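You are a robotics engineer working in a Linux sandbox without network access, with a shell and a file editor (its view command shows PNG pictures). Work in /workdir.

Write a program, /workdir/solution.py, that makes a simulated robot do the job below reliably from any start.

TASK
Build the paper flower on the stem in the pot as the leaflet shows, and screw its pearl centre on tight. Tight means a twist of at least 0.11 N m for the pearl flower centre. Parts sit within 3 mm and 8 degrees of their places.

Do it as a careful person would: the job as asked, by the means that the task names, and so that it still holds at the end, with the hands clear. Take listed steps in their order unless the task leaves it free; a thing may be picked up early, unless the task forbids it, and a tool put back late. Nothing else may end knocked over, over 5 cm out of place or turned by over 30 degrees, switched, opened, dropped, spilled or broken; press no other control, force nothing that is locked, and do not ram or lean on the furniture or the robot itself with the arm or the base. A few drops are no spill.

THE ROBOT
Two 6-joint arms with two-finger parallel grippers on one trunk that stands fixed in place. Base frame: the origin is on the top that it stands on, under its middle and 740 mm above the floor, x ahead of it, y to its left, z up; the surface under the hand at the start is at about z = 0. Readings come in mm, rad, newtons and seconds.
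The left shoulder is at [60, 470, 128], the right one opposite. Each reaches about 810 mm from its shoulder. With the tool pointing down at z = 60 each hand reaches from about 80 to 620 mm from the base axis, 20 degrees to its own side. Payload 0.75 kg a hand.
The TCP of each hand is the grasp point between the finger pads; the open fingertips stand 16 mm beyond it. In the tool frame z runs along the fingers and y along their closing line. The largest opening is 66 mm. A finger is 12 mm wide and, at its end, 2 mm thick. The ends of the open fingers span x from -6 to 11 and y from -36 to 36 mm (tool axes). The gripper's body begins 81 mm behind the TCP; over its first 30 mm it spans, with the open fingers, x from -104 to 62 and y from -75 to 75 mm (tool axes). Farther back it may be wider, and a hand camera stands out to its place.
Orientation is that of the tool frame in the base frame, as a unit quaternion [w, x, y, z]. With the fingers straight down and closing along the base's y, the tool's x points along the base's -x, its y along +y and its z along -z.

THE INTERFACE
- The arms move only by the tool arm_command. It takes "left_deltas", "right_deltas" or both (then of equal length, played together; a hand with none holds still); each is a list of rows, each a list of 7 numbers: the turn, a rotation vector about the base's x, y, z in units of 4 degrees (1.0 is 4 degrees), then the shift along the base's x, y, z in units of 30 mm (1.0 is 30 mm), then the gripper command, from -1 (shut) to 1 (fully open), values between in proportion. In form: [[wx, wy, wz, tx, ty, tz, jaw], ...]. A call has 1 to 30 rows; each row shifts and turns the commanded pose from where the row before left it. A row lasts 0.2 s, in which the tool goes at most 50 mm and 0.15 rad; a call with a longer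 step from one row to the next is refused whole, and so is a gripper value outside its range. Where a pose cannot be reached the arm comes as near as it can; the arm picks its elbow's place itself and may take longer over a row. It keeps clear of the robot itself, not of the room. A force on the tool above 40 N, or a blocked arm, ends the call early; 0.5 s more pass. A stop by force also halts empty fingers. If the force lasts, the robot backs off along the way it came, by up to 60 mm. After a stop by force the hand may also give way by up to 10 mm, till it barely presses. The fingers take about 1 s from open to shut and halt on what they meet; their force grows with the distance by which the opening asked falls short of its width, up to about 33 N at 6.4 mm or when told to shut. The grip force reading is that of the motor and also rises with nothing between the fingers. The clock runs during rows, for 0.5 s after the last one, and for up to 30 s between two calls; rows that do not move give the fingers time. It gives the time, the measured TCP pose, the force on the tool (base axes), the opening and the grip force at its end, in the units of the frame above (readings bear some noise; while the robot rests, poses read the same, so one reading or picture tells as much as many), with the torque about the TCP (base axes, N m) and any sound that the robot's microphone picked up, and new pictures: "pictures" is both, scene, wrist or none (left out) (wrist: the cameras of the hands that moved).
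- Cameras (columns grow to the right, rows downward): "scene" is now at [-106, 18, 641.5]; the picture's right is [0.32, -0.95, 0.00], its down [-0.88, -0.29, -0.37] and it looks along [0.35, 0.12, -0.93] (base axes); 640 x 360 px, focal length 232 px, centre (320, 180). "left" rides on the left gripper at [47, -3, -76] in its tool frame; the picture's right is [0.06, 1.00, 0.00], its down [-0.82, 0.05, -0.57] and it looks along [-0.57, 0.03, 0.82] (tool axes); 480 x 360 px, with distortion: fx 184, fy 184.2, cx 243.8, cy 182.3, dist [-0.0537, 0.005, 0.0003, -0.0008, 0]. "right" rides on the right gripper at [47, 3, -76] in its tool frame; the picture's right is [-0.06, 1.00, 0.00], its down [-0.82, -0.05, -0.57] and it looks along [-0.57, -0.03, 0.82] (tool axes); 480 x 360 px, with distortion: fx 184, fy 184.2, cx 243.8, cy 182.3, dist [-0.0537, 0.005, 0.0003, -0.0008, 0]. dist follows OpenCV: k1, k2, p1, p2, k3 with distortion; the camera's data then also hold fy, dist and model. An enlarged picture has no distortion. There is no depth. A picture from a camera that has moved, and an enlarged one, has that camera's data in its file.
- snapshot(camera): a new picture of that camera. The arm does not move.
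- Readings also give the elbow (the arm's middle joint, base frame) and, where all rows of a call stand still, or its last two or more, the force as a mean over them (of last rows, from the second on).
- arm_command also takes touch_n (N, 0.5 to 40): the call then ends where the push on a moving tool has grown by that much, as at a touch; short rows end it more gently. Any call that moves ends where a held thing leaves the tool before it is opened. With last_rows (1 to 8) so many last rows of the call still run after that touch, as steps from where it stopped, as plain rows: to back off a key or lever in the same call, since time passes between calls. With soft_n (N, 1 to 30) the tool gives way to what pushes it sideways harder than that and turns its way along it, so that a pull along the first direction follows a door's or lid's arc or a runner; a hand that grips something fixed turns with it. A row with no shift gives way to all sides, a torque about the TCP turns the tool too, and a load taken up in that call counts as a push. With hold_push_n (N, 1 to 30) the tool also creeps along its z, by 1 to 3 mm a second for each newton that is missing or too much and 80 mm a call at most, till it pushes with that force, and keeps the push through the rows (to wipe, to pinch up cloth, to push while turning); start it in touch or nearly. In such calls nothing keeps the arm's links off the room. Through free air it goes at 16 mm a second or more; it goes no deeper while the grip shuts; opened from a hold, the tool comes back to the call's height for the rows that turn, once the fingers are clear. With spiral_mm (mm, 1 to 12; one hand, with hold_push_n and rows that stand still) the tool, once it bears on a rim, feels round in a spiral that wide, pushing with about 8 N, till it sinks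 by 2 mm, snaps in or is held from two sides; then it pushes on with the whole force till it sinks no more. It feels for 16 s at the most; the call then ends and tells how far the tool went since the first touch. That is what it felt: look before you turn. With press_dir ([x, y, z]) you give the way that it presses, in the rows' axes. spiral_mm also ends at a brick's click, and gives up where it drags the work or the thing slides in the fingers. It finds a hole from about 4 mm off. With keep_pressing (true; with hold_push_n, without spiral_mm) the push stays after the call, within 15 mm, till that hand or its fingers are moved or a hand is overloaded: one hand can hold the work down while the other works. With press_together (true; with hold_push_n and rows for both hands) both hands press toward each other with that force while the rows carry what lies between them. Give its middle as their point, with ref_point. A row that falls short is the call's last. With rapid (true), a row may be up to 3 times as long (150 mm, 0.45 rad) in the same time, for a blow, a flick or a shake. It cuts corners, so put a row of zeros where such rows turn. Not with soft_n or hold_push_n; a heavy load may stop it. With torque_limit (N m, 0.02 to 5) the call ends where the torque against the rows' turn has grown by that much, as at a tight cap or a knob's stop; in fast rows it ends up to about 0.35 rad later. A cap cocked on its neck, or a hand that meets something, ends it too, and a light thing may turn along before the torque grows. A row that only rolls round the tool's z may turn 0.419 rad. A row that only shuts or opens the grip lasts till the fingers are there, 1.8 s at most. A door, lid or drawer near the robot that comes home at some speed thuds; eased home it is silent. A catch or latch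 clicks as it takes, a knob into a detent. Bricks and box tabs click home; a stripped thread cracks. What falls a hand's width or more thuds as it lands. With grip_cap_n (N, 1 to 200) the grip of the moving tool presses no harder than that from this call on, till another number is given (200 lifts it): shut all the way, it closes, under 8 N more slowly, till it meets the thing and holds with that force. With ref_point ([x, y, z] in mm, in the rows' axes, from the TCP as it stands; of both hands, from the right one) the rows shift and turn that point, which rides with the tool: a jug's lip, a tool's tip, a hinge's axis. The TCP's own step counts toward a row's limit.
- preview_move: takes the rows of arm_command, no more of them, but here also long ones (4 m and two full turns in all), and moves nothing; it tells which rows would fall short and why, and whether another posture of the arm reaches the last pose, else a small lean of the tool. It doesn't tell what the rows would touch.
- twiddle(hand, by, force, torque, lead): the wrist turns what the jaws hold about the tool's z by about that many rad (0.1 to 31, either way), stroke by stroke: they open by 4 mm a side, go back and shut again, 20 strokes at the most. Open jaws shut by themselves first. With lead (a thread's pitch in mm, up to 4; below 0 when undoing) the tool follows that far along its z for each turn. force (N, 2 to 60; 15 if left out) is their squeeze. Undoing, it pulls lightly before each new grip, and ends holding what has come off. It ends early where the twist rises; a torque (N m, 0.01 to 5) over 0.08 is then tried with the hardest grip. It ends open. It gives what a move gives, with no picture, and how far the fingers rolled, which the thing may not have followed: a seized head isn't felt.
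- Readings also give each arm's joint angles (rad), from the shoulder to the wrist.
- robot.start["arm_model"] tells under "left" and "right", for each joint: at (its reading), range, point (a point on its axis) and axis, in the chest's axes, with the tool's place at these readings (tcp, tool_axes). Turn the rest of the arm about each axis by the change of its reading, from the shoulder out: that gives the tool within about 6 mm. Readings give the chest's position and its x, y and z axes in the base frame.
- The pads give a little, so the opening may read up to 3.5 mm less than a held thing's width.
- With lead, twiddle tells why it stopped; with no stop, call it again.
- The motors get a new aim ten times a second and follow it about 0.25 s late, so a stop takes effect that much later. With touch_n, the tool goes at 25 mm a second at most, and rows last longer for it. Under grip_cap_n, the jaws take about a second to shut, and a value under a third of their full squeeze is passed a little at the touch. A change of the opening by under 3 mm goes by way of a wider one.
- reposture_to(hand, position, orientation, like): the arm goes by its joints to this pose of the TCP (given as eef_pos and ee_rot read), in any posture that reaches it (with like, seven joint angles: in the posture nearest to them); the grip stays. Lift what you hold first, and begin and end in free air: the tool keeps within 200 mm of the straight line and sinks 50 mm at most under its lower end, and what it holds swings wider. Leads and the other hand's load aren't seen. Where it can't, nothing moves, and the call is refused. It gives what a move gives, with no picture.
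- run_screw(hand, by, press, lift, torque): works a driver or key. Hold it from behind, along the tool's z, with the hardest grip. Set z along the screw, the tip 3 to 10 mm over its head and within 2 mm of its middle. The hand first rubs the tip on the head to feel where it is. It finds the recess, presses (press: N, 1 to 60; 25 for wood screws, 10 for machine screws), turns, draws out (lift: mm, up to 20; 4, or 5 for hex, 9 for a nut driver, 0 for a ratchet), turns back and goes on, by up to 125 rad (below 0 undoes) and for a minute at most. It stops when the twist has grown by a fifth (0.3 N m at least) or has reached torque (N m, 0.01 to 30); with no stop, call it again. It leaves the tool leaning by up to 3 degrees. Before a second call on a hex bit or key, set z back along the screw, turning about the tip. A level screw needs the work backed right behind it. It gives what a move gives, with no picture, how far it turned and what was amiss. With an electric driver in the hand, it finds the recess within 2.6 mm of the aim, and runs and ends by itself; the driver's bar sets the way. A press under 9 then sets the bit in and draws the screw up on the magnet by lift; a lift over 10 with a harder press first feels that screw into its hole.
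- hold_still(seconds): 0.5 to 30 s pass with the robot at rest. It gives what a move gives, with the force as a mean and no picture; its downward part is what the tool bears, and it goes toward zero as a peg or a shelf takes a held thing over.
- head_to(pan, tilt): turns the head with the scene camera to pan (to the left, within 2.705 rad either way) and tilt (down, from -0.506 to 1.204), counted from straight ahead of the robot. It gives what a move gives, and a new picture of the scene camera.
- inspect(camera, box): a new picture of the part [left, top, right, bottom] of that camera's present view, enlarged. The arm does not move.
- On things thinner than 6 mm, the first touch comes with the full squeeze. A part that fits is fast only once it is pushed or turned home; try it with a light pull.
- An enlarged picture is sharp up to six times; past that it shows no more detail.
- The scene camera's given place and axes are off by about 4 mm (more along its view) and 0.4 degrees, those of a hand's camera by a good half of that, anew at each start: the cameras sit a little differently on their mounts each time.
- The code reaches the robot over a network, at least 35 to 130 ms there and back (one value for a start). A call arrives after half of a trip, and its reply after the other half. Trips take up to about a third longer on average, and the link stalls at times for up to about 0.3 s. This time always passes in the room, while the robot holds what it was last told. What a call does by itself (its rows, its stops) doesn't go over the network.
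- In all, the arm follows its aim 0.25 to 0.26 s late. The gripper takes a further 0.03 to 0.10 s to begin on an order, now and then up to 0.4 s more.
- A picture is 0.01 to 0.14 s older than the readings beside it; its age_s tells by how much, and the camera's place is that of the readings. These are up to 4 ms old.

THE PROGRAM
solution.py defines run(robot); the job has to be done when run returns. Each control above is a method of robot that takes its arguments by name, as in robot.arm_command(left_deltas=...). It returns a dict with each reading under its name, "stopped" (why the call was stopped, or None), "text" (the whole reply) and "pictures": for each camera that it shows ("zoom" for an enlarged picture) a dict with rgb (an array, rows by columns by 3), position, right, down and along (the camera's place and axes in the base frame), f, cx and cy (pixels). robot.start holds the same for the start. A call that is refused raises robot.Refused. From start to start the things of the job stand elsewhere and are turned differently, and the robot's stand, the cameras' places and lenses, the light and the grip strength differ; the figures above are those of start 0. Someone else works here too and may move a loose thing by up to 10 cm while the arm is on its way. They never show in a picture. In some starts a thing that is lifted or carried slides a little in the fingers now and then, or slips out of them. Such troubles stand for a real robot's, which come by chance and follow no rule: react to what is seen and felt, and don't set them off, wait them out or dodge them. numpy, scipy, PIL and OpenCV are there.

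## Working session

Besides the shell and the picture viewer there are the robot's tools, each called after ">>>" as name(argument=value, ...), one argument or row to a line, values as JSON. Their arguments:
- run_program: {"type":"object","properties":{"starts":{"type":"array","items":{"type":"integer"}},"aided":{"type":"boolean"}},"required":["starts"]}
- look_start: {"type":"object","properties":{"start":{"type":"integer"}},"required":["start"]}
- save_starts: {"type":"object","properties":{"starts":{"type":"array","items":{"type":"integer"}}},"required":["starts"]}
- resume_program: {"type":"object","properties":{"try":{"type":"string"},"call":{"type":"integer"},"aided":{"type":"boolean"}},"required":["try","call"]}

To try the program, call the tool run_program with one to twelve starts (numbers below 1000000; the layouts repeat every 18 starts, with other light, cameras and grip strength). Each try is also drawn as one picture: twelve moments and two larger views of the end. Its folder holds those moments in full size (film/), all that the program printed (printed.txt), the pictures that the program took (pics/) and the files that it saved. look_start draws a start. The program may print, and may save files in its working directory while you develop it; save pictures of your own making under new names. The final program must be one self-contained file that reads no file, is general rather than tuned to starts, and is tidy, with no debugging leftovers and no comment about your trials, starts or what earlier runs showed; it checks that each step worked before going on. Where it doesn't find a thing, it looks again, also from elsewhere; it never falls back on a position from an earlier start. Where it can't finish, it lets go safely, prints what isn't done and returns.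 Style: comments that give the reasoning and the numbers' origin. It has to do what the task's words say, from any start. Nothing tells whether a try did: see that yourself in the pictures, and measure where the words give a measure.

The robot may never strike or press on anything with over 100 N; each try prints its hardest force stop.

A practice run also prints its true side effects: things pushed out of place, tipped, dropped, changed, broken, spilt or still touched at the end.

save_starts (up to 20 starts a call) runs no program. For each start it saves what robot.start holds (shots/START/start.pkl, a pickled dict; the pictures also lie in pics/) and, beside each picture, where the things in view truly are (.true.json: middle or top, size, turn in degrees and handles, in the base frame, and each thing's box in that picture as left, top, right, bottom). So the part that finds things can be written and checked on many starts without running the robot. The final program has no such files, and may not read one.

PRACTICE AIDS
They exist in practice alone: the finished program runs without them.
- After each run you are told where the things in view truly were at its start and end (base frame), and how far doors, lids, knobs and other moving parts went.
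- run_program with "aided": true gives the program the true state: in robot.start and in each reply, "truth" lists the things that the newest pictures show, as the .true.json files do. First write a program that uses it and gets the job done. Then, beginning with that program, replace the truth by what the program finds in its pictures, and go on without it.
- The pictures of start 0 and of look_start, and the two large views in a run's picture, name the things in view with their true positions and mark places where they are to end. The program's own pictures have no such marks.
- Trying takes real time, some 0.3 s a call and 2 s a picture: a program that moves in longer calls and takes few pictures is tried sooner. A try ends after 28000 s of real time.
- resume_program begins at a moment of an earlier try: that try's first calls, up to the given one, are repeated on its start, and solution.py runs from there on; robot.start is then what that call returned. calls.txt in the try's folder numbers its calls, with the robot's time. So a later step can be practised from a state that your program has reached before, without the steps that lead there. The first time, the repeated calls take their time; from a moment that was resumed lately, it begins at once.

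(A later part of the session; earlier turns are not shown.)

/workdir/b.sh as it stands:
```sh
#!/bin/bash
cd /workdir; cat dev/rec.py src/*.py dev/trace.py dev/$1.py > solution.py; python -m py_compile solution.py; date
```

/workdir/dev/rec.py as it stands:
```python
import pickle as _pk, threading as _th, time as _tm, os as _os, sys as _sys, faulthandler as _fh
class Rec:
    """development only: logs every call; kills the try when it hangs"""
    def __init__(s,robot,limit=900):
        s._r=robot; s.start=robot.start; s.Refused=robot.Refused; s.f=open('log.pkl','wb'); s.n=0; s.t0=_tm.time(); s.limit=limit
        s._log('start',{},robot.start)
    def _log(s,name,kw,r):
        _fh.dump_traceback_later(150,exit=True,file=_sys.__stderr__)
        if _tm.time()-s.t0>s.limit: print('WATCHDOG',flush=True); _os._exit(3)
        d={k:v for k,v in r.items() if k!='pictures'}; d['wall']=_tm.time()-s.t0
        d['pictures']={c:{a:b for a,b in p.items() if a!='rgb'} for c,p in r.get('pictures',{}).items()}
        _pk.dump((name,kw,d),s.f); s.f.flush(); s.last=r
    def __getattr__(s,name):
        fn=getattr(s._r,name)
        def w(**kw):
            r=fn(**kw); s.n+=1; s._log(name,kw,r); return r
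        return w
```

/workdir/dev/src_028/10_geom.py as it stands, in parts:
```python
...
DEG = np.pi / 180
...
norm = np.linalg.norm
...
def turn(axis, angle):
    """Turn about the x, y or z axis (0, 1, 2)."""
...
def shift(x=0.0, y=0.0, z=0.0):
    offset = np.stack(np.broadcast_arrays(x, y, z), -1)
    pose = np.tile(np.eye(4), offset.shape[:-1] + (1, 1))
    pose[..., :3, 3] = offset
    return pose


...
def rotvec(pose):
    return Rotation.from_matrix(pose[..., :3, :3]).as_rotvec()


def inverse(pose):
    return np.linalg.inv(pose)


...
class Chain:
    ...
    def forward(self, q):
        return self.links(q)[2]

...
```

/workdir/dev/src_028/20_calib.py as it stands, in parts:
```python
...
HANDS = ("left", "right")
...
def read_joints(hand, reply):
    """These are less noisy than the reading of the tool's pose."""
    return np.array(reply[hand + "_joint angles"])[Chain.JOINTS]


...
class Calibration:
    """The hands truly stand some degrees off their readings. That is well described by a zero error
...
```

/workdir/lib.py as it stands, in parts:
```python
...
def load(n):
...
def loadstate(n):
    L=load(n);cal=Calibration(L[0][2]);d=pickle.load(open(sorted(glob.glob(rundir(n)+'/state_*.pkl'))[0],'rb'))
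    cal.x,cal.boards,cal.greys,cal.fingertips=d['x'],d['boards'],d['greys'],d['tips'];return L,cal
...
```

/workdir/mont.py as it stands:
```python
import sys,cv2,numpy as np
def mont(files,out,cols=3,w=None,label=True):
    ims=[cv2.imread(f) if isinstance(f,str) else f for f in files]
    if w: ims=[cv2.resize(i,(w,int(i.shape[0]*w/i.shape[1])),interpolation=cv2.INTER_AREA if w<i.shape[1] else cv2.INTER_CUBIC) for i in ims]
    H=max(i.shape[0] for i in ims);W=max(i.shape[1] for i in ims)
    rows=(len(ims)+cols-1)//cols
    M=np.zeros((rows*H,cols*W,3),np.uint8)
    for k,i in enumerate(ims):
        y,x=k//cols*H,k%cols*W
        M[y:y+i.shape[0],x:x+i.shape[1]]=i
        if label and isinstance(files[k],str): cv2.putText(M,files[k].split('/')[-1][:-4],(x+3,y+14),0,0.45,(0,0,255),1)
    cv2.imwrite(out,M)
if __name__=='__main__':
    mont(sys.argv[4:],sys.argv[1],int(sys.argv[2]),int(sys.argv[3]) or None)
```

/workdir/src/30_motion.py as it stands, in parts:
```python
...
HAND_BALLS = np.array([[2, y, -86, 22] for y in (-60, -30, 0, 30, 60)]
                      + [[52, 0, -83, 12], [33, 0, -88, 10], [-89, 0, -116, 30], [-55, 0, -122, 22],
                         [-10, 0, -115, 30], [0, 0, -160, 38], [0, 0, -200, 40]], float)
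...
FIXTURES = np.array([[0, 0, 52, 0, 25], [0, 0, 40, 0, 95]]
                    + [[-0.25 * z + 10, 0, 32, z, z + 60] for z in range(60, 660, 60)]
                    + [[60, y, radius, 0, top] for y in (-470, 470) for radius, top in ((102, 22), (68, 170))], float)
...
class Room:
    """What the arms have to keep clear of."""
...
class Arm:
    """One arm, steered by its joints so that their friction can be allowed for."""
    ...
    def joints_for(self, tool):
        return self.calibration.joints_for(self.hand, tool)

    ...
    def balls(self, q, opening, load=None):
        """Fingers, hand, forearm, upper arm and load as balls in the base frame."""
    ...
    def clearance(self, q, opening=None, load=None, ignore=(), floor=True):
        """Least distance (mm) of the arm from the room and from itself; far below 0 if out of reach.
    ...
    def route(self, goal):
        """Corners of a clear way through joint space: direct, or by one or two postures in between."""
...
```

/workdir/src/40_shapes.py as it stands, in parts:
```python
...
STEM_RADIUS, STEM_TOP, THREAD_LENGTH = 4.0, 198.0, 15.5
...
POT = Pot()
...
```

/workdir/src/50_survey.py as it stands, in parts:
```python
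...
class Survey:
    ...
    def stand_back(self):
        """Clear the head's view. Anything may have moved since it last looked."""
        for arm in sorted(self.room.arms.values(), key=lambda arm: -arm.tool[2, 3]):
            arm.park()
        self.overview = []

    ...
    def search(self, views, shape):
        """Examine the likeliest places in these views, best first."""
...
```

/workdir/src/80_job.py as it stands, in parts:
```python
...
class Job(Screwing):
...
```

```bash
cd /workdir && cat > /tmp/a.py <<'EOF'
import sys; sys.path.insert(0,'/workdir')
from lib import *
L,cal=loadstate('33.13')
class R: start=L[0][2]
room=Room();arm=Arm(R,'right',cal,room)
print(arm.chain.limits,arm.chain.shoulder,arm.chain.upper,arm.chain.fore,arm.chain.hand,arm.chain.crank)
for n in range(469,705):
    name,kw,d=L[n]
    if name=='arm_command' and 'right_deltas' in kw and d['right_eef_pos'][2]<120 and len(kw['right_deltas'])>2:
        q=read_joints('right',d);b=arm.balls(q,40)
        g=np.hypot(b[:,0]-60,b[:,1]+470)-b[:,3]
        print(n,q,np.array(d['right_eef_pos']),'clr %.0f'%arm.clearance(q,40,floor=False),b[-5,:3],'%.0f'%g[-5],d['stopped'],[l for l in d['text'].split('\n') if not l.startswith(('left','chest','head','right','clock'))])
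print(L[472][2]['text'])
EOF
./py /tmp/a.py; ls runs/033_start13/film
```

```text
[[-3.05  3.05]
 [-1.82  1.22]
 [ 0.03  3.11]
 [-3.05  3.05]
 [-1.83  2.2 ]
 [-3.05  3.05]] [  60. -470.  128.] 305.92221233509673 299.9989999983333 199.8106353525758 0.1958536411397081
470 [ 0.38 -0.77  2.69  0.26  1.02 -2.57] [ 192.3 -371.1   93. ] clr 18 [  95.23 -371.35  202.43] 75 None []
472 [ 0.39 -0.74  2.71  0.26  0.97 -2.6 ] [ 191.9 -370.5   82.7] clr 13 [  94.88 -371.81  192.31] 74 None []
475 [ 0.38 -0.73  2.72  0.26  0.96 -2.62] [ 193.  -371.3   79.2] clr 10 [  95.99 -373.48  188.51] 73 None []
477 [ 0.4  -0.69  2.74  0.25  0.9  -2.64] [ 193.2 -371.    68. ] clr 5 [  95.89 -374.08  176.73] 72 None []
537 [ 0.37 -0.77  2.68  0.27  1.02 -2.57] [ 192.7 -370.5   95.1] clr 17 [  95.6  -370.33  204.57] 76 None []
539 [ 0.38 -0.74  2.71  0.27  0.97 -2.62] [ 192.5 -370.4   81.7] clr 11 [  95.78 -373.04  191.59] 73 None []
542 [ 0.39 -0.73  2.72  0.26  0.96 -2.61] [ 192.9 -370.5   79.4] clr 11 [  95.88 -372.32  188.95] 74 None []
544 [ 0.4  -0.7   2.74  0.26  0.9  -2.63] [ 192.6 -370.5   68.5] clr 6 [  95.44 -373.13  177.37] 73 None []
573 [ 0.37 -0.77  2.69  0.26  1.01 -2.58] [ 193.5 -370.4   93.9] clr 18 [  95.71 -371.14  202.81] 75 None []
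575 [ 0.38 -0.73  2.71  0.27  0.96 -2.62] [ 194.  -370.    81.3] clr 11 [  96.19 -372.3   190.27] 74 None []
578 [ 0.39 -0.73  2.72  0.27  0.93 -2.62] [ 194.3 -369.2   78.1] clr 9 [  95.84 -372.33  186.11] 74 None []
580 [ 0.38 -0.7   2.75  0.28  0.89 -2.68] [ 193.7 -369.7   67.3] clr 4 [  96.   -375.09  175.08] 72 None []
616 [ 0.36 -0.77  2.68  0.27  1.02 -2.59] [ 193.6 -371.4   93.6] clr 19 [  96.29 -372.03  203.07] 74 None []
618 [ 0.38 -0.73  2.72  0.26  0.95 -2.63] [ 194.  -370.3   80. ] clr 9 [  95.63 -373.68  188.21] 73 None []
621 [ 0.38 -0.73  2.72  0.26  0.94 -2.63] [ 193.9 -371.5   77.5] clr 7 [  95.57 -374.43  185.63] 72 None []
623 [ 0.38 -0.69  2.74  0.27  0.9  -2.67] [ 193.9 -370.8   67.1] clr 4 [  96.7  -375.56  175.88] 71 None []
648 [ 0.37 -0.77  2.69  0.26  1.02 -2.57] [ 192.  -371.5   93.7] clr 17 [  95.46 -370.82  203.51] 75 None []
650 [ 0.38 -0.74  2.71  0.26  0.98 -2.6 ] [ 191.8 -371.3   83.4] clr 12 [  95.27 -372.61  193.1 ] 74 None []
653 [ 0.38 -0.74  2.71  0.26  0.97 -2.62] [ 192.2 -371.2   80.5] clr 10 [  95.16 -373.71  190.22] 73 None []
655 [ 0.38 -0.71  2.74  0.27  0.92 -2.64] [ 191.5 -371.3   69.6] clr 5 [  95.05 -374.18  178.93] 72 None []
683 [ 0.38 -0.76  2.68  0.25  1.01 -2.59] [ 194.7 -370.2   93.8] clr 19 [  96.35 -372.06  202.23] 74 None []
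685 [ 0.4  -0.72  2.72  0.26  0.93 -2.64] [ 195.7 -369.1   77.6] clr 8 [  96.8  -373.68  185.09] 73 None []
688 [ 0.39 -0.71  2.72  0.26  0.92 -2.66] [ 196.3 -370.    75.1] clr 6 [  97.55 -374.96  182.44] 72 None []
690 [ 0.39 -0.68  2.75  0.27  0.88 -2.69] [ 195.3 -370.2   65.1] clr 3 [  97.11 -376.07  173.  ] 71 None []
clock: 674.1
left_eef_pos: [249.5, 481.4, 299.2]
left_ee_rot: [0.129, -0.001, 0.992, 0.002]
left_force: [2.8, -0.5, 2.3]
left_wrist_torque: [-0.08, 0.13, -0.01]
left_gripper_width: 36.0
left_grip_force: 0.1
left_joint angles: [-0.075, -0.693, 0.0, 1.941, 0.014, 1.635, -0.07]
left_elbow: [-85.1, 459.1, 397.1]
right_eef_pos: [191.9, -370.5, 82.7]
right_ee_rot: [-0.145, 0.979, -0.139, 0.037]
right_force: [-1.2, -1.5, 4.7]
right_wrist_torque: [-0.13, 0.25, 0.04]
right_gripper_width: 60.8
right_grip_force: 0.1
right_joint angles: [0.391, -0.74, 0.0, 2.709, 0.257, 0.974, -2.595]
right_elbow: [-85.9, -530.1, 389.8]
right hand out of reach, approached as far as the arm can: row 2 (row 2: the arm would meet the robot's body; short by 10.0 mm and 0.017 rad)
right joints allow a turn about the tool's z of: [0.0, -0.349]
chest position: [0.1, -0.1, 128.1]
chest axes: [[1.0, 0.0, 0.0], [0.0, 1.0, 0.0], [0.0, 0.0, 1.0]]
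head pan, tilt: [-0.002, 1.052]
00_0s.png
01_37s.png
02_77s.png
03_115s.png
04_171s.png
05_244s.png
06_309s.png
07_434s.png
08_594s.png
09_731s.png
10_853s.png
11_966s.png
```

```bash
cd /workdir && cat > dev/pv.py <<'EOF'
def run(robot):
    robot=_R[0]=Rec(robot,600);job=Job(robot);job.room.things[POT]=np.array([[300,-30,220,0,STEM_TOP]])
    job.survey.stand_back();job.room.things[POT]=np.array([[900,0,1,0,1]])
    rng=np.random.default_rng(1);out=[]
    for arm in job.arms:
        N=60000
        a,b=turn(2,rng.uniform(-np.pi,np.pi,(2,N)))
        tools=shift(rng.uniform(0,500,N),rng.uniform(-60,560,N)*arm.side,np.where(rng.random(N)<.7,22,rng.uniform(80,230,N)))@a@turn(1,np.pi-rng.uniform(0,50,N)*DEG)@b
        q=arm.joints_for(tools);c=arm.clearance(q,40,floor=False);ch=arm.clearance(arm.joints_for(shift(z=90)@tools),40,floor=False)
        ok=np.where((c>0)&(c<24)&(ch>0))[0][:250]
        for i in ok:
            try: corners=[arm.q]+arm.route(arm.joints_for(shift(z=90)@tools[i]))
            except Setback: continue
            path=np.concatenate([[arm.aim]]+[np.linspace(a,b,1+18//(len(corners)-1))[1:] for a,b in zip(corners,corners[1:])]+[arm.joints_for(shift(z=np.arange(80,-1,-10.))@tools[i])])
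            poses=arm.chain.forward(path)
            rows=np.c_[rotvec(poses[1:]@inverse(poses[:-1]))/(4*DEG),np.diff(poses[:,:3,3],axis=0)/30,np.full(len(path)-1,0.2)]
            try: r=robot.preview_move(**{arm.hand+'_deltas':rows.tolist()})
            except robot.Refused as e: out.append((arm.hand,path,'REF '+str(e)));continue
            out.append((arm.hand,path,r['text']))
            _pk.dump((robot.start,out),open('pv.pkl','wb'))
EOF
./b.sh pv
```

```text
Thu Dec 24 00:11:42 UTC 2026
```

>>> run_program(
  starts=[13],
  aided=true,
)

```text
start 13: the program ran to its end; ended at 88 s after 502 calls; force stops 0; side effects: none; picture: runs/034_start13/film.png
truly, at the start (base frame, mm): weighted flower pot middle [240.0, 1.0, 99.0], turned 150.0 degrees; green paper leaf pair middle [420.0, -270.0, 18.0], turned 81.0 degrees; green stem sleeve middle [163.0, 143.0, 10.0], turned -90.0 degrees; teal paper calyx middle [99.0, -205.0, 6.0], turned 174.0 degrees; large purple petal ring middle [367.0, 355.0, 21.0], turned -85.0 degrees; pink petal ring middle [208.0, 284.0, 18.0], turned -111.0 degrees; small white petal ring middle [315.0, -253.0, 13.0], turned -68.0 degrees; yellow stamen ring middle [407.0, 13.0, 6.0], turned 91.0 degrees; pearl flower centre middle [196.0, -366.0, 17.0], turned 93.0 degrees; leaf board middle [343.0, -235.0, 3.0], turned -90.0 degrees; petal board middle [343.0, 265.0, 3.0], turned -90.0 degrees; flower leaflet middle [621.0, 3.0, 133.0], turned -93.0 degrees
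truly, at the end (base frame, mm): weighted flower pot middle [240.0, 1.0, 99.0], turned 150.0 degrees; green paper leaf pair middle [420.0, -270.0, 18.0], turned 81.0 degrees; green stem sleeve middle [163.0, 143.0, 10.0], turned -90.0 degrees; teal paper calyx middle [99.0, -205.0, 6.0], turned 174.0 degrees; large purple petal ring middle [367.0, 355.0, 21.0], turned -85.0 degrees; pink petal ring middle [208.0, 284.0, 18.0], turned -111.0 degrees; small white petal ring middle [315.0, -253.0, 13.0], turned -68.0 degrees; yellow stamen ring middle [407.0, 13.0, 6.0], turned 91.0 degrees; pearl flower centre middle [196.0, -366.0, 17.0], turned 93.0 degrees; orange t-shirt middle [297.0, 537.0, 40.0], its own corners (two of the hem, then the upper outer ends) [[378.0, 557.0, 11.0], [298.0, 570.0, 6.0], [224.0, 604.0, 6.0], [329.0, 459.0, 11.0]], the middle of its top edge [217.0, 499.0, 16.0], 19% lying open; t-shirt tray middle [383.0, 543.0, 23.0], turned -90.0 degrees; blue t-shirt middle [467.0, 549.0, 34.0], its own corners (two of the hem, then the upper outer ends) [[514.0, 572.0, 6.0], [501.0, 512.0, 5.0], [479.0, 470.0, 5.0], [436.0, 579.0, 5.0]], the middle of its top edge [480.0, 493.0, 33.0], 19% lying open; petal board middle [343.0, 265.0, 3.0], turned -90.0 degrees; leaf board middle [343.0, -235.0, 3.0], turned -90.0 degrees
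```

```bash
cd /workdir && cat > /tmp/a.py <<'EOF'
import sys,re,collections; sys.path.insert(0,'/workdir')
from lib import *
st,out=pickle.load(open('runs/034_start13/pv.pkl','rb'))
cal=Calibration(st)
class R: start=st
arms={h:Arm(R,h,cal,Room()) for h in HANDS}
print(collections.Counter(re.sub(r'[\d.]+','',t)[:160] for h,p,t in out).most_common(8))
def terms(arm,q):
    b=arm.balls(q,40);res=[]
    for k,(x,y,r,bo,top) in enumerate(FIXTURES):
        aside=np.hypot(b[:,0]-x,b[:,1]-y)-r;above=np.maximum(b[:,2]-top,bo-b[:,2]);g=np.where((aside>0)&(above>0),np.hypot(aside,above),np.maximum(aside,above))-b[:,3]
        res.append((g.min(),f'fix{k}',g.argmin()))
    body=b[10:14+len(HAND_BALLS)][:-3]
    for k in range(6):
        g=norm(body[:,:3]-b[k,:3],axis=1)-body[:,3]-b[k,3];res.append((g.min()*(3 if k<3 else 1),f'link{k}',g.argmin()+10))
    return sorted(res)[:2]
okk=collections.defaultdict(list)
for h,p,t in out:
    m=re.search(r'row (\d+): ([^;)]*)',t)
    if m:
        n=int(m[1]);print(h,n,len(p)-1,m[2][:50],p[n],arms[h].chain.forward(p[n])[:3,3].round(),[(round(a),b,int(c)) for a,b,c in terms(arms[h],p[n])])
    else: a,b,c=terms(arms[h],p[-1])[0];okk[b].append(round(a))
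for k in okk: print(k,sorted(okk[k]))
EOF
./py /tmp/a.py | cut -c1-900
```

```text
[('every row is in reach', 462), ("left hand would fall short: row  (row : the arm would meet the robot's body; short by  mm and  rad; no clear posture reaches the last pose from here; it does wi", 4), ("left hand would fall short: row , , , , , , ,  (row : the arm would meet the robot's body; short by  mm and  rad; no clear posture reaches the last pose from he", 4), ("right hand would fall short: row ,  (row : the arm would meet the robot's body; short by  mm and  rad; no clear posture reaches the last pose from here; it does", 4), ("right hand would fall short: row , , , , , ,  (row : the arm would meet the robot's body; short by  mm and  rad; no clear posture reaches the last pose from her", 3), ("right hand would fall short: row  (row : the arm would meet the robot's body; short by  mm and  rad; no clear posture reaches the last pose from here; it does w", 3), ("left hand would fall
left 27 27 the arm would meet the robot's body [ 0.92 -0.57  2.83 -1.13  0.86 -1.4 ] [278. 409.  90.] [(9, 'fix15', 21), (49, 'fix14', 21)]
left 23 27 the arm would meet the robot's body [ 0.87 -0.54  2.65 -0.11  0.96 -1.28] [183. 354.  62.] [(14, 'fix15', 14), (48, 'fix14', 9)]
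left 20 27 the arm would meet the robot's body [ 0.05 -0.27  2.49 -0.36  1.48  2.27] [179. 535.  92.] [(23, 'fix15', 12), (60, 'fix14', 6)]
left 27 27 the arm would meet the robot's body [ 1.84 -0.31  2.68 -0.31  0.72  1.72] [ 47. 277.  22.] [(35, 'fix15', 18), (41, 'fix14', 12)]
left 20 27 the arm would meet the robot's body [ 0.38 -0.47  2.61  0.5   1.34  0.23] [133. 341.  92.] [(19, 'fix15', 18), (57, 'fix14', 6)]
left 26 27 joint 6 at its end (1 is at the shoulder [ 0.32 -0.43  2.82  0.71  0.39  3.07] [251. 355.  32.] [(21, 'fix15', 21), (60, 'fix14', 14)]
left 22 27 the arm would meet the robot's body [ 0.8  -0.6   2.83 -0.87  1.   -0.32] [246. 462.  72.] [(4, 'fix15', 14), (49, 'fix14', 13)]
left 27 27 the arm would meet the robot's body [ 1.08 -0.19  2.48  0.02  1.53  1.12] [105. 377.  81.] [(7, 'fix15', 8), (35, 'fix14', 7)]
left 24 27 the arm would meet the robot's body [-0.89 -0.37  2.79  0.9   0.98 -1.53] [249. 497.  52.] [(39, 'fix15', 19), (57, 'fix14', 19)]
left 25 27 the arm would meet the robot's body [ 1.28 -0.58  2.59 -0.39  1.43 -0.03] [161. 393. 106.] [(15, 'fix15', 13), (63, 'fix14', 7)]
left 27 27 the arm would meet the robot's body [-0.36 -0.18  2.58 -0.13  1.01 -0.6 ] [200. 547.  22.] [(30, 'fix14', 9), (52, 'fix15', 13)]
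left 23 27 the arm would meet the robot's body [ 0.45 -0.52  2.65 -0.2   1.08 -1.81] [206. 439.  62.] [(12, 'fix15', 14), (40, 'fix14', 7)]
left 20 27 the arm would meet the robot's body [-0.75 -0.48  2.52  0.15  1.3   1.15] [185. 546.  92.] [(16, 'fix15', 18), (61, 'fix14', 6)]
left 25 27 the arm would meet the robot's body [-0.25 -0.38  2.63 -0.12  0.98  2.51] [209. 530.  42.] [(23, 'fix15', 21), (38, 'fix14', 8)]
left 24 27 the arm would meet the robot's body [ 0.71 -0.46  2.65  0.18  0.96 -1.48] [166. 339.  52.] [(20, 'fix15', 14), (43, 'fix14', 9)]
left 26 27 the arm would meet the robot's body [ 1.73  0.27  1.9  -0.04  0.92  0.73] [ 4. 77. 32.] [(3, 'fix1', 13), (6, 'fix3', 21)]
left 25 27 the arm would meet the robot's body [-0.61 -0.52  2.72  0.1   0.84  0.45] [204. 552.  42.] [(37, 'fix15', 19), (41, 'fix14', 10)]
left 20 27 the arm would meet the robot's body [ 0.9  -0.73  2.64  0.05  1.2   0.67] [136. 359.  92.] [(10, 'fix15', 18), (55, 'fix14', 6)]
right 26 27 the arm would meet the robot's body [ 1.12 -0.29  2.69 -0.74  0.63 -2.12] [ 226. -310.   32.] [(16, 'fix13', 21), (52, 'fix12', 21)]
right 20 27 the arm would meet the robot's body [ 1.26 -0.51  2.55 -0.01  1.38 -0.17] [  98. -356.   92.] [(18, 'fix13', 19), (57, 'fix12', 6)]
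right 26 27 the arm would meet the robot's body [-0.12 -0.52  2.76 -0.12  0.89  0.28] [ 196. -505.   32.] [(7, 'fix13', 19), (28, 'fix12', 9)]
right 21 27 the arm would meet the robot's body [ 1.8  -0.48  2.64 -0.44  1.31 -1.47] [ 115. -343.   82.] [(3, 'fix13', 18), (58, 'fix12', 6)]
right 25 27 the arm would meet the robot's body [ 1.41  0.68  1.19  0.24  1.47 -0.52] [91. 14. 42.] [(6, 'fix1', 12), (17, 'fix0', 6)]
right 24 27 the arm would meet the robot's body [-0.28 -0.62  2.8  -0.23  0.58 -1.11] [ 242. -549.   52.] [(21, 'fix13', 18), (48, 'fix12', 12)]
right 26 27 the arm would meet the robot's body [ 0.81 -0.4   2.69  0.1   0.87 -0.96] [ 160. -343.   32.] [(33, 'fix12', 10), (33, 'fix13', 18)]
right 27 27 the arm would meet the robot's body [1.34 0.69 1.37 0.38 1.62 0.54] [ 80. -57.  22.] [(10, 'fix0', 10), (12, 'fix1', 12)]
right 21 27 the arm would meet the robot's body [ 1.09 -0.18  2.45 -0.38  1.42  2.21] [ 189. -382.   82.] [(41, 'fix13', 14), (58, 'fix12', 7)]
right 19 27 the arm would meet the robot's body [ 0.14 -0.2   2.41 -0.18  1.61 -2.86] [ 179. -490.  102.] [(42, 'fix13', 7), (59, 'link1', 21)]
right 23 27 the arm would meet the robot's body [ 0.6  -0.15  2.65  0.79  1.24  0.17] [  90. -287.   62.] [(30, 'fix13', 14), (48, 'fix12', 13)]
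right 27 27 the arm would meet the robot's body [ 0.56 -0.33  2.68  0.22  0.76 -1.78] [ 195. -349.   22.] [(26, 'fix13', 18), (34, 'fix12', 12)]
right 26 27 the arm would meet the robot's body [ 0.47 -0.16  2.69 -0.82  0.98 -0.85] [ 253. -508.   32.] [(35, 'fix13', 18), (47, 'fix12', 12)]
right 21 27 the arm would meet the robot's body [ 1.18 -0.47  2.61  0.44  1.23  0.72] [  38. -315.   82.] [(12, 'fix13', 14), (55, 'fix12', 7)]
right 22 27 the arm would meet the robot's body [ 0.44 -0.46  2.57  0.11  1.12 -2.  ] [ 197. -384.   72.] [(23, 'fix13', 18), (51, 'fix12', 6)]
right 27 27 the arm would meet the robot's body [ 1.22 -0.31  2.71  0.2   0.42 -3.01] [ 124. -245.   22.] [(22, 'fix13', 21), (56, 'fix12', 21)]
right 27 27 the arm would meet the robot's body [ 0.61 -0.35  2.84 -1.08  0.34 -0.18] [ 277. -390.   22.] [(30, 'fix13', 25), (33, 'fix12', 18)]
right 25 27 the arm would meet the robot's body [ 0.01 -0.47  2.83 -0.89  0.52  2.48] [ 268. -544.   42.] [(33, 'fix13', 25), (47, 'fix12', 14)]
right 24 27 the arm would meet the robot's body [-0.82 -0.59  2.81  0.63  0.83  1.59] [ 230. -525.   52.] [(10, 'fix13', 21), (57, 'fix12', 13)]
right 22 27 the arm would meet the robot's body [-0.06 -0.51  2.61  0.22  1.16 -2.53] [ 203. -439.   72.] [(26, 'fix13', 18), (42, 'fix12', 6)]
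fix15 [6, 11, 12, 14, 22, 22, 24, 42, 45, 46, 50, 51, 55, 56, 65, 65, 68, 86, 97, 100, 100, 100, 100, 100, 100, 100, 100, 100, 100, 101, 101, 101, 101, 101, 101, 101, 101, 101, 101, 101, 101, 101, 102, 102, 102, 102, 102, 103, 103, 103, 103, 103, 104, 104, 104, 104, 104, 104, 104, 105, 105, 105, 105, 106, 106, 107, 107, 108, 109, 109, 109, 110, 110, 111, 111, 111, 111, 111, 112, 112, 112, 112, 112, 112, 114, 114, 114, 115, 115, 116, 116, 116, 116, 117, 118, 118, 118, 119, 119, 119, 120, 121, 121, 121, 121, 121, 122, 122, 122, 122, 123, 123, 124, 124, 124, 124, 125, 125, 126, 126, 127, 128, 129, 129, 130, 130, 131, 131, 132, 132, 133, 133]
fix14 [22, 38, 39, 41, 42, 44, 45, 46, 49, 60, 64, 65, 65, 69, 70, 72, 76, 79, 82, 82, 84, 84, 85, 88, 88, 94, 94, 95, 97, 97, 100, 106, 109, 111, 112, 114, 122, 123, 124, 124, 127, 129, 131]
fix0 [19, 45, 62, 70, 77, 79, 81, 87, 95]
fix1 [5, 6, 7, 10, 12, 12, 14, 14, 16, 16, 17, 17, 18, 20, 20, 25, 25, 27, 32, 33, 34, 34, 36, 41, 43, 44, 44, 50, 51, 60, 60, 61, 62, 62, 64, 66, 67, 69, 71, 73, 75, 76, 80, 81, 82, 82, 86, 86, 86, 87, 88, 92, 95, 96, 97, 99, 99, 102, 102, 107, 107, 108, 117, 117, 122, 128]
link0 [69, 71, 75, 82, 82, 82, 86, 89, 91, 98, 99, 105, 111, 114]
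fix2 [3, 10, 32, 41, 51]
fix3 [2, 4, 27, 118]
fix6 [17]
fix13 [9, 12, 27, 37, 40, 43, 52, 57, 61, 68, 70, 70, 70, 77, 89, 96, 99, 100, 100, 100, 100, 100, 100, 100, 100, 100, 100, 100, 101, 101, 101, 101, 101, 101, 101, 102, 102, 102, 102, 102, 102, 103, 103, 103, 104, 105, 105, 105, 105, 105, 105, 105, 105, 106, 106, 106, 106, 106, 106, 107, 107, 107, 108, 108, 108, 108, 108, 108, 109, 109, 109, 109, 109, 109, 109, 109, 110, 110, 110, 110, 110, 110, 110, 111, 111, 111, 111, 112, 112, 112, 112, 112, 112, 113, 113, 113, 113, 114, 114, 114, 114, 114, 114, 115, 115, 115, 116, 117, 117, 117, 117, 118, 118, 118, 118, 118, 118, 118, 118, 119, 119, 119, 119, 119, 120, 120, 120, 120, 121, 121, 121, 121, 121, 122, 122, 122, 122, 123, 123, 124, 125, 125, 125, 126, 126, 126, 126, 126, 127, 128, 128, 128, 128, 128, 129, 129, 129, 131, 132, 137]
fix12 [39, 48, 50, 53, 54, 66, 67, 71, 71, 73, 78, 79, 80, 82, 85, 85, 85, 89, 91, 91, 93, 107, 108, 115, 124]
fix5 [10, 21]
fix4 [17]
```

```bash
cd /workdir && cat > /tmp/a.py <<'EOF'
import sys,re,collections; sys.path.insert(0,'/workdir')
from lib import *
st,out=pickle.load(open('runs/034_start13/pv.pkl','rb'))
cal=Calibration(st)
class R: start=st
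arms={h:Arm(R,h,cal,Room()) for h in HANDS}
good,bad=[],[]
for h,p,t in out:
    m=re.search(r'row (\d+): ([^;)]*)',t);n=int(m[1]) if m else len(p)
    if m and 'body' not in m[2]: continue
    def loc(q):
        b=arms[h].balls(q,40);return np.c_[np.hypot(b[:,0]-60,b[:,1]-470*arms[h].side),b[:,2:]]
    good+=[loc(q) for q in p[19:n]]
    if m and p[n][2]>2: bad.append(loc(p[n]))
good,bad=np.array(good),np.array(bad)
def gap(b,r,top):
    aside=b[...,0]-r;above=b[...,1]-top
    return (np.where((aside>0)&(above>0),np.hypot(aside,above),np.maximum(aside,above))-b[...,2]).min(-1)
for r in (68,75,85,95,105):
    print(r,[(top,int((gap(bad,r,top)>4).sum()),int((gap(good,r,top)<4).sum())) for top in (170,190,210,230,250,280)])
print(np.sort(gap(bad,95,230)))
EOF
./py /tmp/a.py | cut -c1-900; cat dev/offline.py; cat src/40_shapes.py
```

```text
68 [(170, 32, 3), (190, 32, 8), (210, 32, 16), (230, 27, 35), (250, 25, 70), (280, 18, 161)]
75 [(170, 27, 36), (190, 27, 47), (210, 24, 61), (230, 23, 81), (250, 21, 116), (280, 9, 235)]
85 [(170, 18, 82), (190, 16, 103), (210, 14, 124), (230, 13, 154), (250, 11, 198), (280, 6, 318)]
95 [(170, 10, 132), (190, 8, 156), (210, 7, 182), (230, 5, 212), (250, 3, 266), (280, 2, 1061)]
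105 [(170, 2, 199), (190, 2, 229), (210, 1, 252), (230, 1, 293), (250, 1, 347), (280, 1, 1418)]
[-25.   -24.31 -23.39 -23.03 -19.9  -19.7  -17.79 -17.25 -17.11 -16.92 -15.42 -14.74 -14.34 -13.87 -13.48 -13.47 -13.2  -11.19 -10.68  -7.93  -7.06  -5.05  -4.11  -3.91
  -3.89  -3.42  -0.69   3.18   3.42   6.17   7.53   8.45  13.73  24.86]
from lib import *
class FakeEyes:
    """serves saved scene zooms: the one that shows the points largest"""
    def __init__(s,V): s.V=[v for v in V if v.camera=='scene'];s.n=0
    def zoom(s,cam,pts):
        pts=np.array(pts,float);s.n+=1
        ok=[v for v in s.V if v.inside(v.project(pts),-25).mean()>.7]
        return max(ok,key=lambda v:v.f[0]) if ok else max(s.V,key=lambda v:v.inside(v.project(pts),-5).mean())
    def zoom_on(s,cam,c,r): return s.zoom(cam,c+circle(r*.5,0,8))
if __name__=='__main__':
 for n in sys.argv[1:]:
  L,cal,index=loadrun(n);T=truth(L)
  cal=Calibration(L[0][2]);v=views(L,cal,'scene')[1];cal.find_boards(v);cal.add(v);V=views(L,cal)
  room=Room();room.boxes=np.r_[WALLS,NEIGHBOUR+[0,cal.board_poses()[0][1,3],0]];E=FakeEyes(V);S=Survey(E,cal,room);S.overview=V[1:5];t0=time.time()
  E.zoom,z=(lambda *a:V[0]),E.zoom;S.find_leaflet();E.zoom=z;c=T['flower leaflet'];P=shift(*c['centre'][:2])@turn(2,(c['yaw']+90)*DEG)@shift(-98)@LEAFLET_STAND
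  print(n,'leaflet',(room.leaflet-P)[:2,3].round(),rotvec(room.leaflet@inverse(P))[2].round(2),end=' ')
  S.find_pot();print('pot',(S.pot-T['weighted flower pot']['centre'])[:2].round(),end=' | ')
  for name,p in NAMES.items():
    E.n=0;s=S.search(S.overview,p)
    if not s: print(p.name,'NOT FOUND',end=' | ');continue
    S.note_part(p,s.pose);print(p.name[:4],E.n,f"{s.quality:.2f} d{norm((S.places[p]-T[name]['centre'])[:2]):.0f} t{tilt_of(s.pose)/DEG:.0f}/{T[name]['tilt']}",end=' | ')
  print(round(time.time()-t0),'s',flush=True)


# ------------------------------------------------------------------------------------------------
# The things of the job, and how their poses are read from pictures.
# Sizes and colours (hue in degrees, saturation) were measured in close-up pictures.
# ------------------------------------------------------------------------------------------------

GREEN, CREAM, GRAVEL = (104, 0.5), (38, 0.1), (40, 0.13)
GOLD, BRASS, SHADED_BRASS = (43, 0.65), (41, 1.1), (43, 0.9)
HOLE = 4.53  # radius of the hole in every hub
STEM_RADIUS, STEM_TOP, THREAD_LENGTH = 4.0, 198.0, 15.5
STEM_FLAT = 2.8  # radius of the stem's flat top, inside its chamfer
POT_RADIUS, SOIL_RADIUS, SOIL_TOP = 60.0, 54.0, 71.0
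FALLEN = 45 * DEG  # a part that tilts by more lies on its side or on its head

# A piece of outline: points, points just ahead of them (anticlockwise round the inside, as the eye
# sees it), the inside's colour (None: brighter than outside), and how true the model is there (mm).
Line = namedtuple("Line", "points ahead colour spread")
Sighting = namedtuple("Sighting", "pose quality view")


def rim(radius, z, count, colour, spread, sense=1):
    points = circle(radius, z, count)
    return Line(points, apply(turn(2, 0.01 * sense), points), colour, spread)


def piece(line, keep):
    return line._replace(points=line.points[keep], ahead=line.ahead[keep])


def silhouette(corners, eye, count, colour, spread):
    """The outline of a convex body, given by points of its surface."""
    rays = corners - eye
    along = unit(rays.mean(0))
    right = unit(np.cross(along, [0.3, 0.5, 0.1]))
    flat = 1000 * rays @ np.array([right, np.cross(right, along)]).T / (rays @ along)[:, None]
    loop = cv2.convexHull(flat.astype(np.float32), returnPoints=False)[:, 0]
    loop = np.r_[loop, loop[0]]
    way = np.r_[0, np.cumsum(norm(np.diff(flat[loop], axis=0), axis=1))]
    points, ahead = (np.array([np.interp((np.arange(count) + lead) * way[-1] / count, way, values)
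                               for values in corners[loop].T]).T for lead in (0.4, 0.45))
    return Line(points, ahead, colour, spread)


def lathe(profile, count=48):
    return np.concatenate([circle(radius, z, count) for radius, z in profile])


def tilts(angle, count):
    return [turn(2, heading) @ turn(1, angle) @ turn(2, -heading) for heading in np.arange(count) * 2 * np.pi / count]


class Part:
    """A loose part. Its own z runs up its hole, from the lower face."""

    radius = height = 12.0  # of the hub, by which it is held
    fold = 1  # it looks the same so many times in a turn
    cell = 1.2  # grain of the coarse search (mm)

    def __init__(self, name, colour, span):
        self.name, self.colour, self.span = name, colour, span

    @property
    def middle(self):
        return UP * self.height / 2

    def balls_at(self, pose):
        """Its bulk, for keeping clear of things."""
        centres = apply(pose, self.balls[:, :3])
        return np.concatenate([centres, np.zeros_like(centres[..., :1]) + self.balls[:, 3:]], -1)

    def lying(self, attitude):
        """Its pose, so turned, on a level surface through the origin."""
        lowest = apply(attitude, lathe([(self.radius, 0), (self.radius, self.height)]) - self.middle)[:, 2].min()
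        return shift(z=-lowest) @ attitude @ shift(*-self.middle)

    def end_face(self, eye):
        """Hole and edge of the end that shows."""
        z, sense = (self.height, 1) if eye[2] > self.height / 2 else (0, -1)
        if abs(unit(eye - UP * z)[2]) < 0.3:
            return []
        return [rim(HOLE, z, 32, None, 0.1, -sense), rim(self.radius, z, 48, None, 0.1, sense)]


class Ring(Part):
    """A hub with leaves or petals. edge: points (outward, sideways, up) along one side of a petal, to its tip."""

    def __init__(self, name, colour, fold, edge):
        super().__init__(name, colour, edge[-1][0])
        self.fold, self.cell = fold, 1.0 + self.span / 80
        spline, round_about = CubicSpline(np.linspace(0, 1, len(edge)), edge), turn(2, np.arange(fold) * 2 * np.pi / fold)
        shares = np.linspace(0.05, 0.92, 48 // fold)
        self.petals = [apply(round_about, np.r_[spline(shares - lead), spline(shares + lead) * [1, -1, 1]]).reshape(-1, 3)
                       for lead in (0, 0.01)]
        outward, width, up = max(edge, key=lambda point: point[1])
        blades = apply(round_about, [[outward, 0, up / 2], [self.span - 0.8 * width, 0, up / 2]]).reshape(-1, 3)
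        self.balls = np.r_[[[0, 0, 4, 14]], np.c_[blades, np.full(2 * fold, width)]]

    def lines(self, eye):
        points, ahead = self.petals if eye[2] > 0 else self.petals[::-1]
        return self.end_face(eye) + [Line(points, ahead, self.colour, 1.0)]  # petals differ by a millimetre or two

    def attitudes(self):
        return [lean @ turn(2, yaw) for lean in [np.eye(4), turn(0, np.pi)] + tilts(16 * DEG, 6)
                for yaw in np.arange(0, 360 / self.fold, 10) * DEG]


class Sleeve(Part):
    radius, height = 10.0, 45.0
    balls = np.array([[0, 0, z, 13] for z in (8, 22, 37)], float)

    def lines(self, eye):
        face = self.end_face(eye)  # it is brighter than the wall, but not than the bench behind it
        return (face[:1] + [piece(edge, edge.points[:, :2] @ eye[:2] > 200) for edge in face[1:]]
                + [silhouette(lathe([(10, 0), (10, 45)]), eye, 70, self.colour, 0.2)])

    def attitudes(self):
        return [np.eye(4)] + tilts(15 * DEG, 6) + tilts(90 * DEG, 24)[:12]


class Pearl(Part):
    """A white dome on a twelve-sided gold band. Its y runs across two of the flats."""

    radius, height, fold, cell = 13.5, 13.6, 12, 0.8
    balls = np.array([[0, 0, 10, 17]], float)
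    BAND = apply(turn(2, 15 * DEG), lathe([(13.2, 0), (14, 0.8), (14, height)], 12))
    DOME = lathe([(12.8 * np.cos(angle), 14.2 + 11 * np.sin(angle)) for angle in np.arange(0, 90, 6) * DEG], 64)

    def lines(self, eye):
        whole = silhouette(np.r_[self.BAND, self.DOME], eye, 110, GOLD, 0.12)
        on_band = whole.points[:, 2] < self.height + 0.1
        if eye[2] > self.height:
            return [piece(whole, on_band), silhouette(self.DOME, eye, 90, None, 0.12)]
        return [piece(whole, on_band), piece(whole._replace(colour=None), ~on_band)]

    def attitudes(self):
        return [np.eye(4), turn(2, 15 * DEG)] + tilts(20 * DEG, 8) + tilts(90 * DEG, 16)


class Uncoloured:
    """A shape against a background that may have any colour, also its own."""

    def __init__(self, shape):
        self.shape, self.middle = shape, shape.middle

    def lines(self, eye):
        return [line._replace(colour=ANY) for line in self.shape.lines(eye)]


class Covered:
    """A ring whose hub is hidden by what sits on it."""

    def __init__(self, ring):
        self.ring, self.middle, self.cell = ring, ring.middle, ring.cell

    def lines(self, eye):
        return self.ring.lines(eye)[-1:]


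class Fingers:
    """The ends of the two black fingers in tool axes, as their own hand's camera sees them."""

    middle = FINGERTIPS
    CORNERS = np.array([[11, 7.6, 3.4], [8.8, 1.6, 15.4], [8.8, 0, 15.4], [-1.3, 0, 15.4], [-3, 0.4, 3.4]])

    def __init__(self, width):
        self.width = width

    def lines(self, eye):
        along = np.r_[np.linspace(0.1, 0.9, 8), 1.5, np.linspace(2.1, 2.9, 10), np.linspace(3.1, 3.5, 4)]
        return [Line(*((np.array([np.interp(along - lead * side, range(5), values) for values in self.CORNERS.T]).T
                        + [0, self.width / 2, 0]) * [1, side, 1] for lead in (0, 0.01)), None, 0.1) for side in (1, -1)]


class Thread:
    """The brass end of the stem, down to whatever is stacked round it. The origin is at the foot of the pot."""

    middle, cell, span = UP * (STEM_TOP - 6), 0.5, 14.0

    def __init__(self, stack_top=SOIL_TOP):
        self.corners = lathe([(3.8, max(stack_top, STEM_TOP - THREAD_LENGTH)), (3.8, STEM_TOP - 1.8), (STEM_FLAT, STEM_TOP)])

    def lines(self, eye):
        return [silhouette(self.corners, eye, 60, BRASS, 0.15)]


class Pot:
    """Known by its gravel and its stem."""

    name, colour, span, cell, middle = "pot", GRAVEL, SOIL_RADIUS, 1.8, UP * SOIL_TOP

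    def lines(self, eye):
        shaft = lathe([(STEM_RADIUS, SOIL_TOP + 60), (STEM_RADIUS, STEM_TOP - THREAD_LENGTH)])
        return [rim(SOIL_RADIUS, SOIL_TOP, 90, GRAVEL, 0.8), silhouette(shaft, eye, 40, GREEN, 0.4),
                silhouette(Thread().corners, eye, 20, BRASS, 0.4)]


POT = Pot()
LEAVES = Ring("leaf pair", (114, 0.6), 2, [(21.9, 9.5, 1.1), (35.5, 16.8, 2.4), (47.7, 21.4, 6.2),
                                           (61.4, 20.8, 11.7), (74.7, 11.8, 17.2), (83.5, 0, 22.3)])
SLEEVE = Sleeve("sleeve", GREEN, 16.0)
CALYX = Ring("calyx", (170, 0.65), 5, [(19, 7.5, 1.1), (25, 10, 1.2), (31.5, 11.8, 1.9),
                                       (38.1, 10.5, 3.4), (43.6, 6.5, 4.9), (49.2, 0, 6.8)])
PURPLE = Ring("purple ring", (-97, 0.4), 6, [(46, 25.5, 11.4), (51.2, 25.1, 15.1), (59.4, 21.9, 19.7),
                                             (67.3, 15, 24.3), (71.6, 6.7, 26.8), (72.7, 0, 28.2)])
PINK = Ring("pink ring", (-5, 0.45), 6, [(37.5, 20.5, 8.1), (43.4, 19.6, 11.5), (48.2, 17.2, 14.3),
                                         (51.8, 13.8, 16.6), (55.4, 8.8, 18.9), (57.9, 0, 20.8)])
WHITE = Ring("white ring", CREAM, 5, [(26.2, 17.8, 3), (31.5, 17, 5.8), (35.2, 15.1, 8),
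                                      (38, 12.3, 9.8), (40.7, 7.5, 11.8), (42.2, 0, 12.8)])
STAMENS = Ring("stamen ring", (44, 0.75), 12, [(21.2, 5.7, 3.3), (21.8, 2.9, 3.3), (22, 0, 3.3)])
PEARL = Pearl("pearl", CREAM, 14.0)
PARTS = (LEAVES, SLEEVE, CALYX, PURPLE, PINK, WHITE, STAMENS, PEARL)  # the leaflet's steps 2 to 9


def upright(part, pose):
    """The same pose without the tilt that a part on the stem cannot have; its upper face is what was seen best."""
    return shift(*apply(pose, UP * part.height) - UP * part.height) @ turn(2, yaw_of(pose))


def outline_of(shape, pose, view):
    return [line for line in shape.lines(apply(inverse(pose), view.eye)) if len(line.points)]


def outward(pixels, ahead):
    return unit(ahead - pixels)[:, ::-1] * [-1, 1]


def coarse_search(view, shape, poses, reach):
    """Slide each of these poses up to reach across a level plan of the view. Best first."""
    centre, cell = apply(poses[0], shape.middle), shape.cell
    outlines = []
    for pose in poses:
        outlines.append([(line.colour, *((view.on_level(view.project(apply(pose, points)), centre[2]) - centre)[:, :2] / cell
                                         for points in line[:2])) for line in outline_of(shape, pose, view)])
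    size = int(max(abs(points).max() for outline in outlines for _, points, _ in outline)) + 4
    slack = int(reach / cell)
    steps = np.arange(-size - slack, size + slack + 1) * cell
    pixels = view.project(centre + np.stack(np.meshgrid(steps, steps, 0, indexing="ij"), -1)[:, :, 0])
    plans = {colour: blur(sample(view.layer(colour), np.clip(pixels, 0, view.size - 1)), 0.8)
             for outline in outlines for colour, _, _ in outline}
    found = []
    for pose, outline in zip(poses, outlines):
        stencils = {colour: np.zeros((2 * size + 1,) * 2, np.float32) for colour, _, _ in outline}
        for colour, points, ahead in outline:
            for side in (-1, 1):  # a plan is a picture's mirror image, so outward() points inward here
                cells = np.round(points + 1.5 * side * outward(points, ahead)).astype(int) + size
                np.add.at(stencils[colour], tuple(cells.T), side * (0.6 if colour is None else 1))
        scores = sum(cv2.matchTemplate(plans[colour], stencil, cv2.TM_CCORR) for colour, stencil in stencils.items())
        _, score, _, (j, i) = cv2.minMaxLoc(scores)
        count = sum(len(points) for _, points, _ in outline)
        found.append(Sighting(shift((i - slack) * cell, (j - slack) * cell) @ pose, score / count, view))
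    return sorted(found, key=lambda sighting: -sighting.quality)


def find_edges(view, line, pose, offset, reach):
    """For each point of a line, the strongest edge across it: pixels, normals, and which were found."""
    pixels, ahead = (view.project(apply(pose, points)) + offset for points in line[:2])
    normals, layer = outward(pixels, ahead), view.layer(line.colour)
    profiles = sample(layer, pixels[:, None] + normals[:, None] * np.arange(-reach - 1, reach + 2.0)[:, None])
    nearness = 1 - 0.5 * np.linspace(-1, 1, 2 * reach + 1) ** 2
    drops = profiles[:, :-2] - profiles[:, 2:]
    places, heights = peaks((norm(drops, axis=2) if line.colour == ANY else drops) * nearness)
    edges = pixels + normals * (places - reach)[:, None]
    hidden = (sample(view.black, pixels - 4 * normals) > 0.5) | ~view.inside(pixels, reach + 2)
    return edges, normals, (heights > (0.035 if line.colour in (None, ANY) else 0.15)) & ~hidden, hidden


def fit_outline(views, shape, pose, spread, reaches=(2.5, 1.2, 0.6)):
    """Refine a pose by the edges in some views. spread: how far it may have to turn about, and shift along,
    the base's axes. The quality is the share of the unhidden outline that lies on an edge."""
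    pivot = shift(*apply(pose, shape.middle))
    scales = [view.scale(pivot[:3, 3]) for view in views]
    # Each further view may lie a little aside of the first, since the calibration is not perfect.
    aside = [1e-3] + [4 if view.camera != views[0].camera else 0.05 for view in views[1:]]
    spread = np.r_[spread, np.repeat(np.multiply(aside, scales), 2)]
    x = np.zeros(len(spread))

    def posed(x):
        return pivot @ motion(x[:6]) @ inverse(pivot) @ pose

    def misses(x):
        now = posed(x)
        return np.concatenate([((view.project(apply(now, points)) + offset - edges) * normals).sum(1)
                               for view, offset, (points, edges, normals) in zip(views, x[6:].reshape(-1, 2), matches)])

    for reach in reaches:
        matches, shown, total = [], 0, 0
        for view, scale, offset in zip(views, scales, x[6:].reshape(-1, 2)):
            pieces = []
            for line in outline_of(shape, posed(x), view):
                span = int(max(reach, 2.5 * line.spread) * scale) + 2
                edges, normals, found, hidden = find_edges(view, line, posed(x), offset, span)
                sigma = norm([line.spread * scale, (reach - reaches[-1]) * scale / 4, 0.3])
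                pieces.append([line.points[found], edges[found], normals[found] / sigma])
                shown, total = shown + (~hidden).sum(), total + len(hidden)
            matches.append([np.concatenate(column) for column in zip(*pieces)])
        x, _ = robust_fit(misses, x, spread, 4)
    return Sighting(posed(x), (abs(misses(x)) < 2).sum() / max(shown, 0.4 * total), views[0])


def recognise(view, shape, poses, reach, spread):
    """The best fit near any of these poses. A fallen thing is the less likely reading of a picture."""
    fits = [fit_outline([view], shape, guess.pose, spread) for guess in coarse_search(view, shape, poses, reach)[:4]]
    return max(fits, key=lambda fit: fit.quality - 0.04 * (tilt_of(fit.pose) > FALLEN))


def blobs(views, shape, grid, allowed, count):
    """Points of a level grid round which the views show a patch of the shape's colour and size."""
    width = 0.65 * shape.span / norm(grid[1, 0] - grid[0, 0])
    plan = np.zeros(grid.shape[:2], np.float32)
    for view in views:
        pixels = view.project(grid)
        shown = view.inside(pixels, 1) & (sample(cv2.dilate(view.black, disc(1)), pixels) == 0)
        values = np.where(shown, sample(view.layer(shape.colour), pixels), 99)
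        ground = cv2.morphologyEx(values, cv2.MORPH_OPEN, disc(2 * width))
        plan = np.maximum(plan, np.clip(values - ground, 0, 1) * shown * allowed)
    response = blur(plan, width) - blur(plan, 2 * width)
    for _ in range(count):
        _, height, _, (j, i) = cv2.minMaxLoc(response)
        if height > 0.04:
            yield grid[i, j]
        response[norm(grid - grid[i, j], axis=-1) < 1.2 * shape.span + 10] = 0
```

```bash
cd /workdir && cat > /tmp/a.py <<'EOF'
import pickle,glob,re
for d in sorted(glob.glob('runs/0[23]*')):
    try: f=open(d+'/log.pkl','rb')
    except: continue
    n=0;c=0
    while True:
        try: name,kw,r=pickle.load(f)
        except Exception: break
        if name=='arm_command' and 'as far as' in r['text']:
            c+=1
            if c<4: print(d,n,[l for l in r['text'].split('\n') if 'as far' in l][0][50:220])
        n+=1
EOF
./py /tmp/a.py; ls shots/13 shots/13/pics; ./py -c "
import json;print(json.load(open('/workdir/shots/13/pics/000_scene.true.json')))" | cut -c1-1500
```

```text
runs/026_start1 189 arm can: row 1 (row 1: joint 6 at its end (1 is at the shoulder); short by 2.0 mm and 0.07 rad)
runs/026_start1 193 arm can: row 1 (row 1: joint 6 at its end (1 is at the shoulder); short by 1.0 mm and 0.052 rad)
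runs/026_start1 196 arm can: row 1 (row 1: joint 6 at its end (1 is at the shoulder); short by 1.0 mm and 0.052 rad)
runs/033_start13 472 arm can: row 2 (row 2: the arm would meet the robot's body; short by 10.0 mm and 0.017 rad)
runs/033_start13 475 arm can: row 2 (row 2: the arm would meet the robot's body; short by 4.0 mm and 0.017 rad)
runs/033_start13 477 arm can: row 4 (row 4: the arm would meet the robot's body; short by 4.0 mm and 0.017 rad)
shots/13:
pics
start.pkl

shots/13/pics:
000_left.json
000_left.png
000_left.true.json
000_right.json
000_right.png
000_right.true.json
000_scene.json
000_scene.png
000_scene.true.json
{'time_s': 0.0, 'things': [{'name': 'weighted flower pot', 'centre': [240.0, 1.0, 99.0], 'size': [120.0, 120.0, 198.0], 'yaw': 150.0, 'tilt': 0, 'foot_top_z': [0.0, 198.0], 'box': [279, 151, 322, 205]}, {'name': 'green paper leaf pair', 'centre': [420.0, -270.0, 18.0], 'size': [167.0, 44.0, 24.0], 'yaw': 81.0, 'tilt': 0, 'foot_top_z': [6.0, 30.0], 'box': [351, 127, 401, 138]}, {'name': 'green stem sleeve', 'centre': [163.0, 143.0, 10.0], 'size': [20.0, 20.0, 45.0], 'yaw': -90.0, 'tilt': 90, 'foot_top_z': [-3.0, 22.0], 'box': [251, 211, 258, 229]}, {'name': 'teal paper calyx', 'centre': [99.0, -205.0, 6.0], 'size': [89.0, 94.0, 12.0], 'yaw': 174.0, 'tilt': 0, 'foot_top_z': [0.0, 12.0], 'box': [365, 210, 399, 241]}, {'name': 'large purple petal ring', 'centre': [367.0, 355.0, 21.0], 'size': [145.0, 132.0, 30.0], 'yaw': -85.0, 'tilt': 0, 'foot_top_z': [6.0, 36.0], 'box': [158, 146, 207, 184]}, {'name': 'pink petal ring', 'centre': [208.0, 284.0, 18.0], 'size': [115.0, 104.0, 23.0], 'yaw': -111.0, 'tilt': 0, 'foot_top_z': [6.0, 29.0], 'box': [183, 192, 222, 229]}, {'name': 'small white petal ring', 'centre': [315.0, -253.0, 13.0], 'size': [80.0, 80.0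, 15.0], 'yaw': -68.0, 'tilt': 0, 'foot_top_z': [6.0, 21.0], 'box': [365, 147, 390, 168]}, {'name': 'yellow stamen ring', 'centre': [407.0, 13.0, 6.0], 'size': [44.0, 42.0, 12.0], 'yaw': 91.0, 'tilt': 0, 'foot_top_z': [0.0, 12.0], 'box': [286, 141, 300, 152]}, {'name': 'pearl flower centre', 'centre': [196.0, -366.0, 17.0], 'size': [2
```

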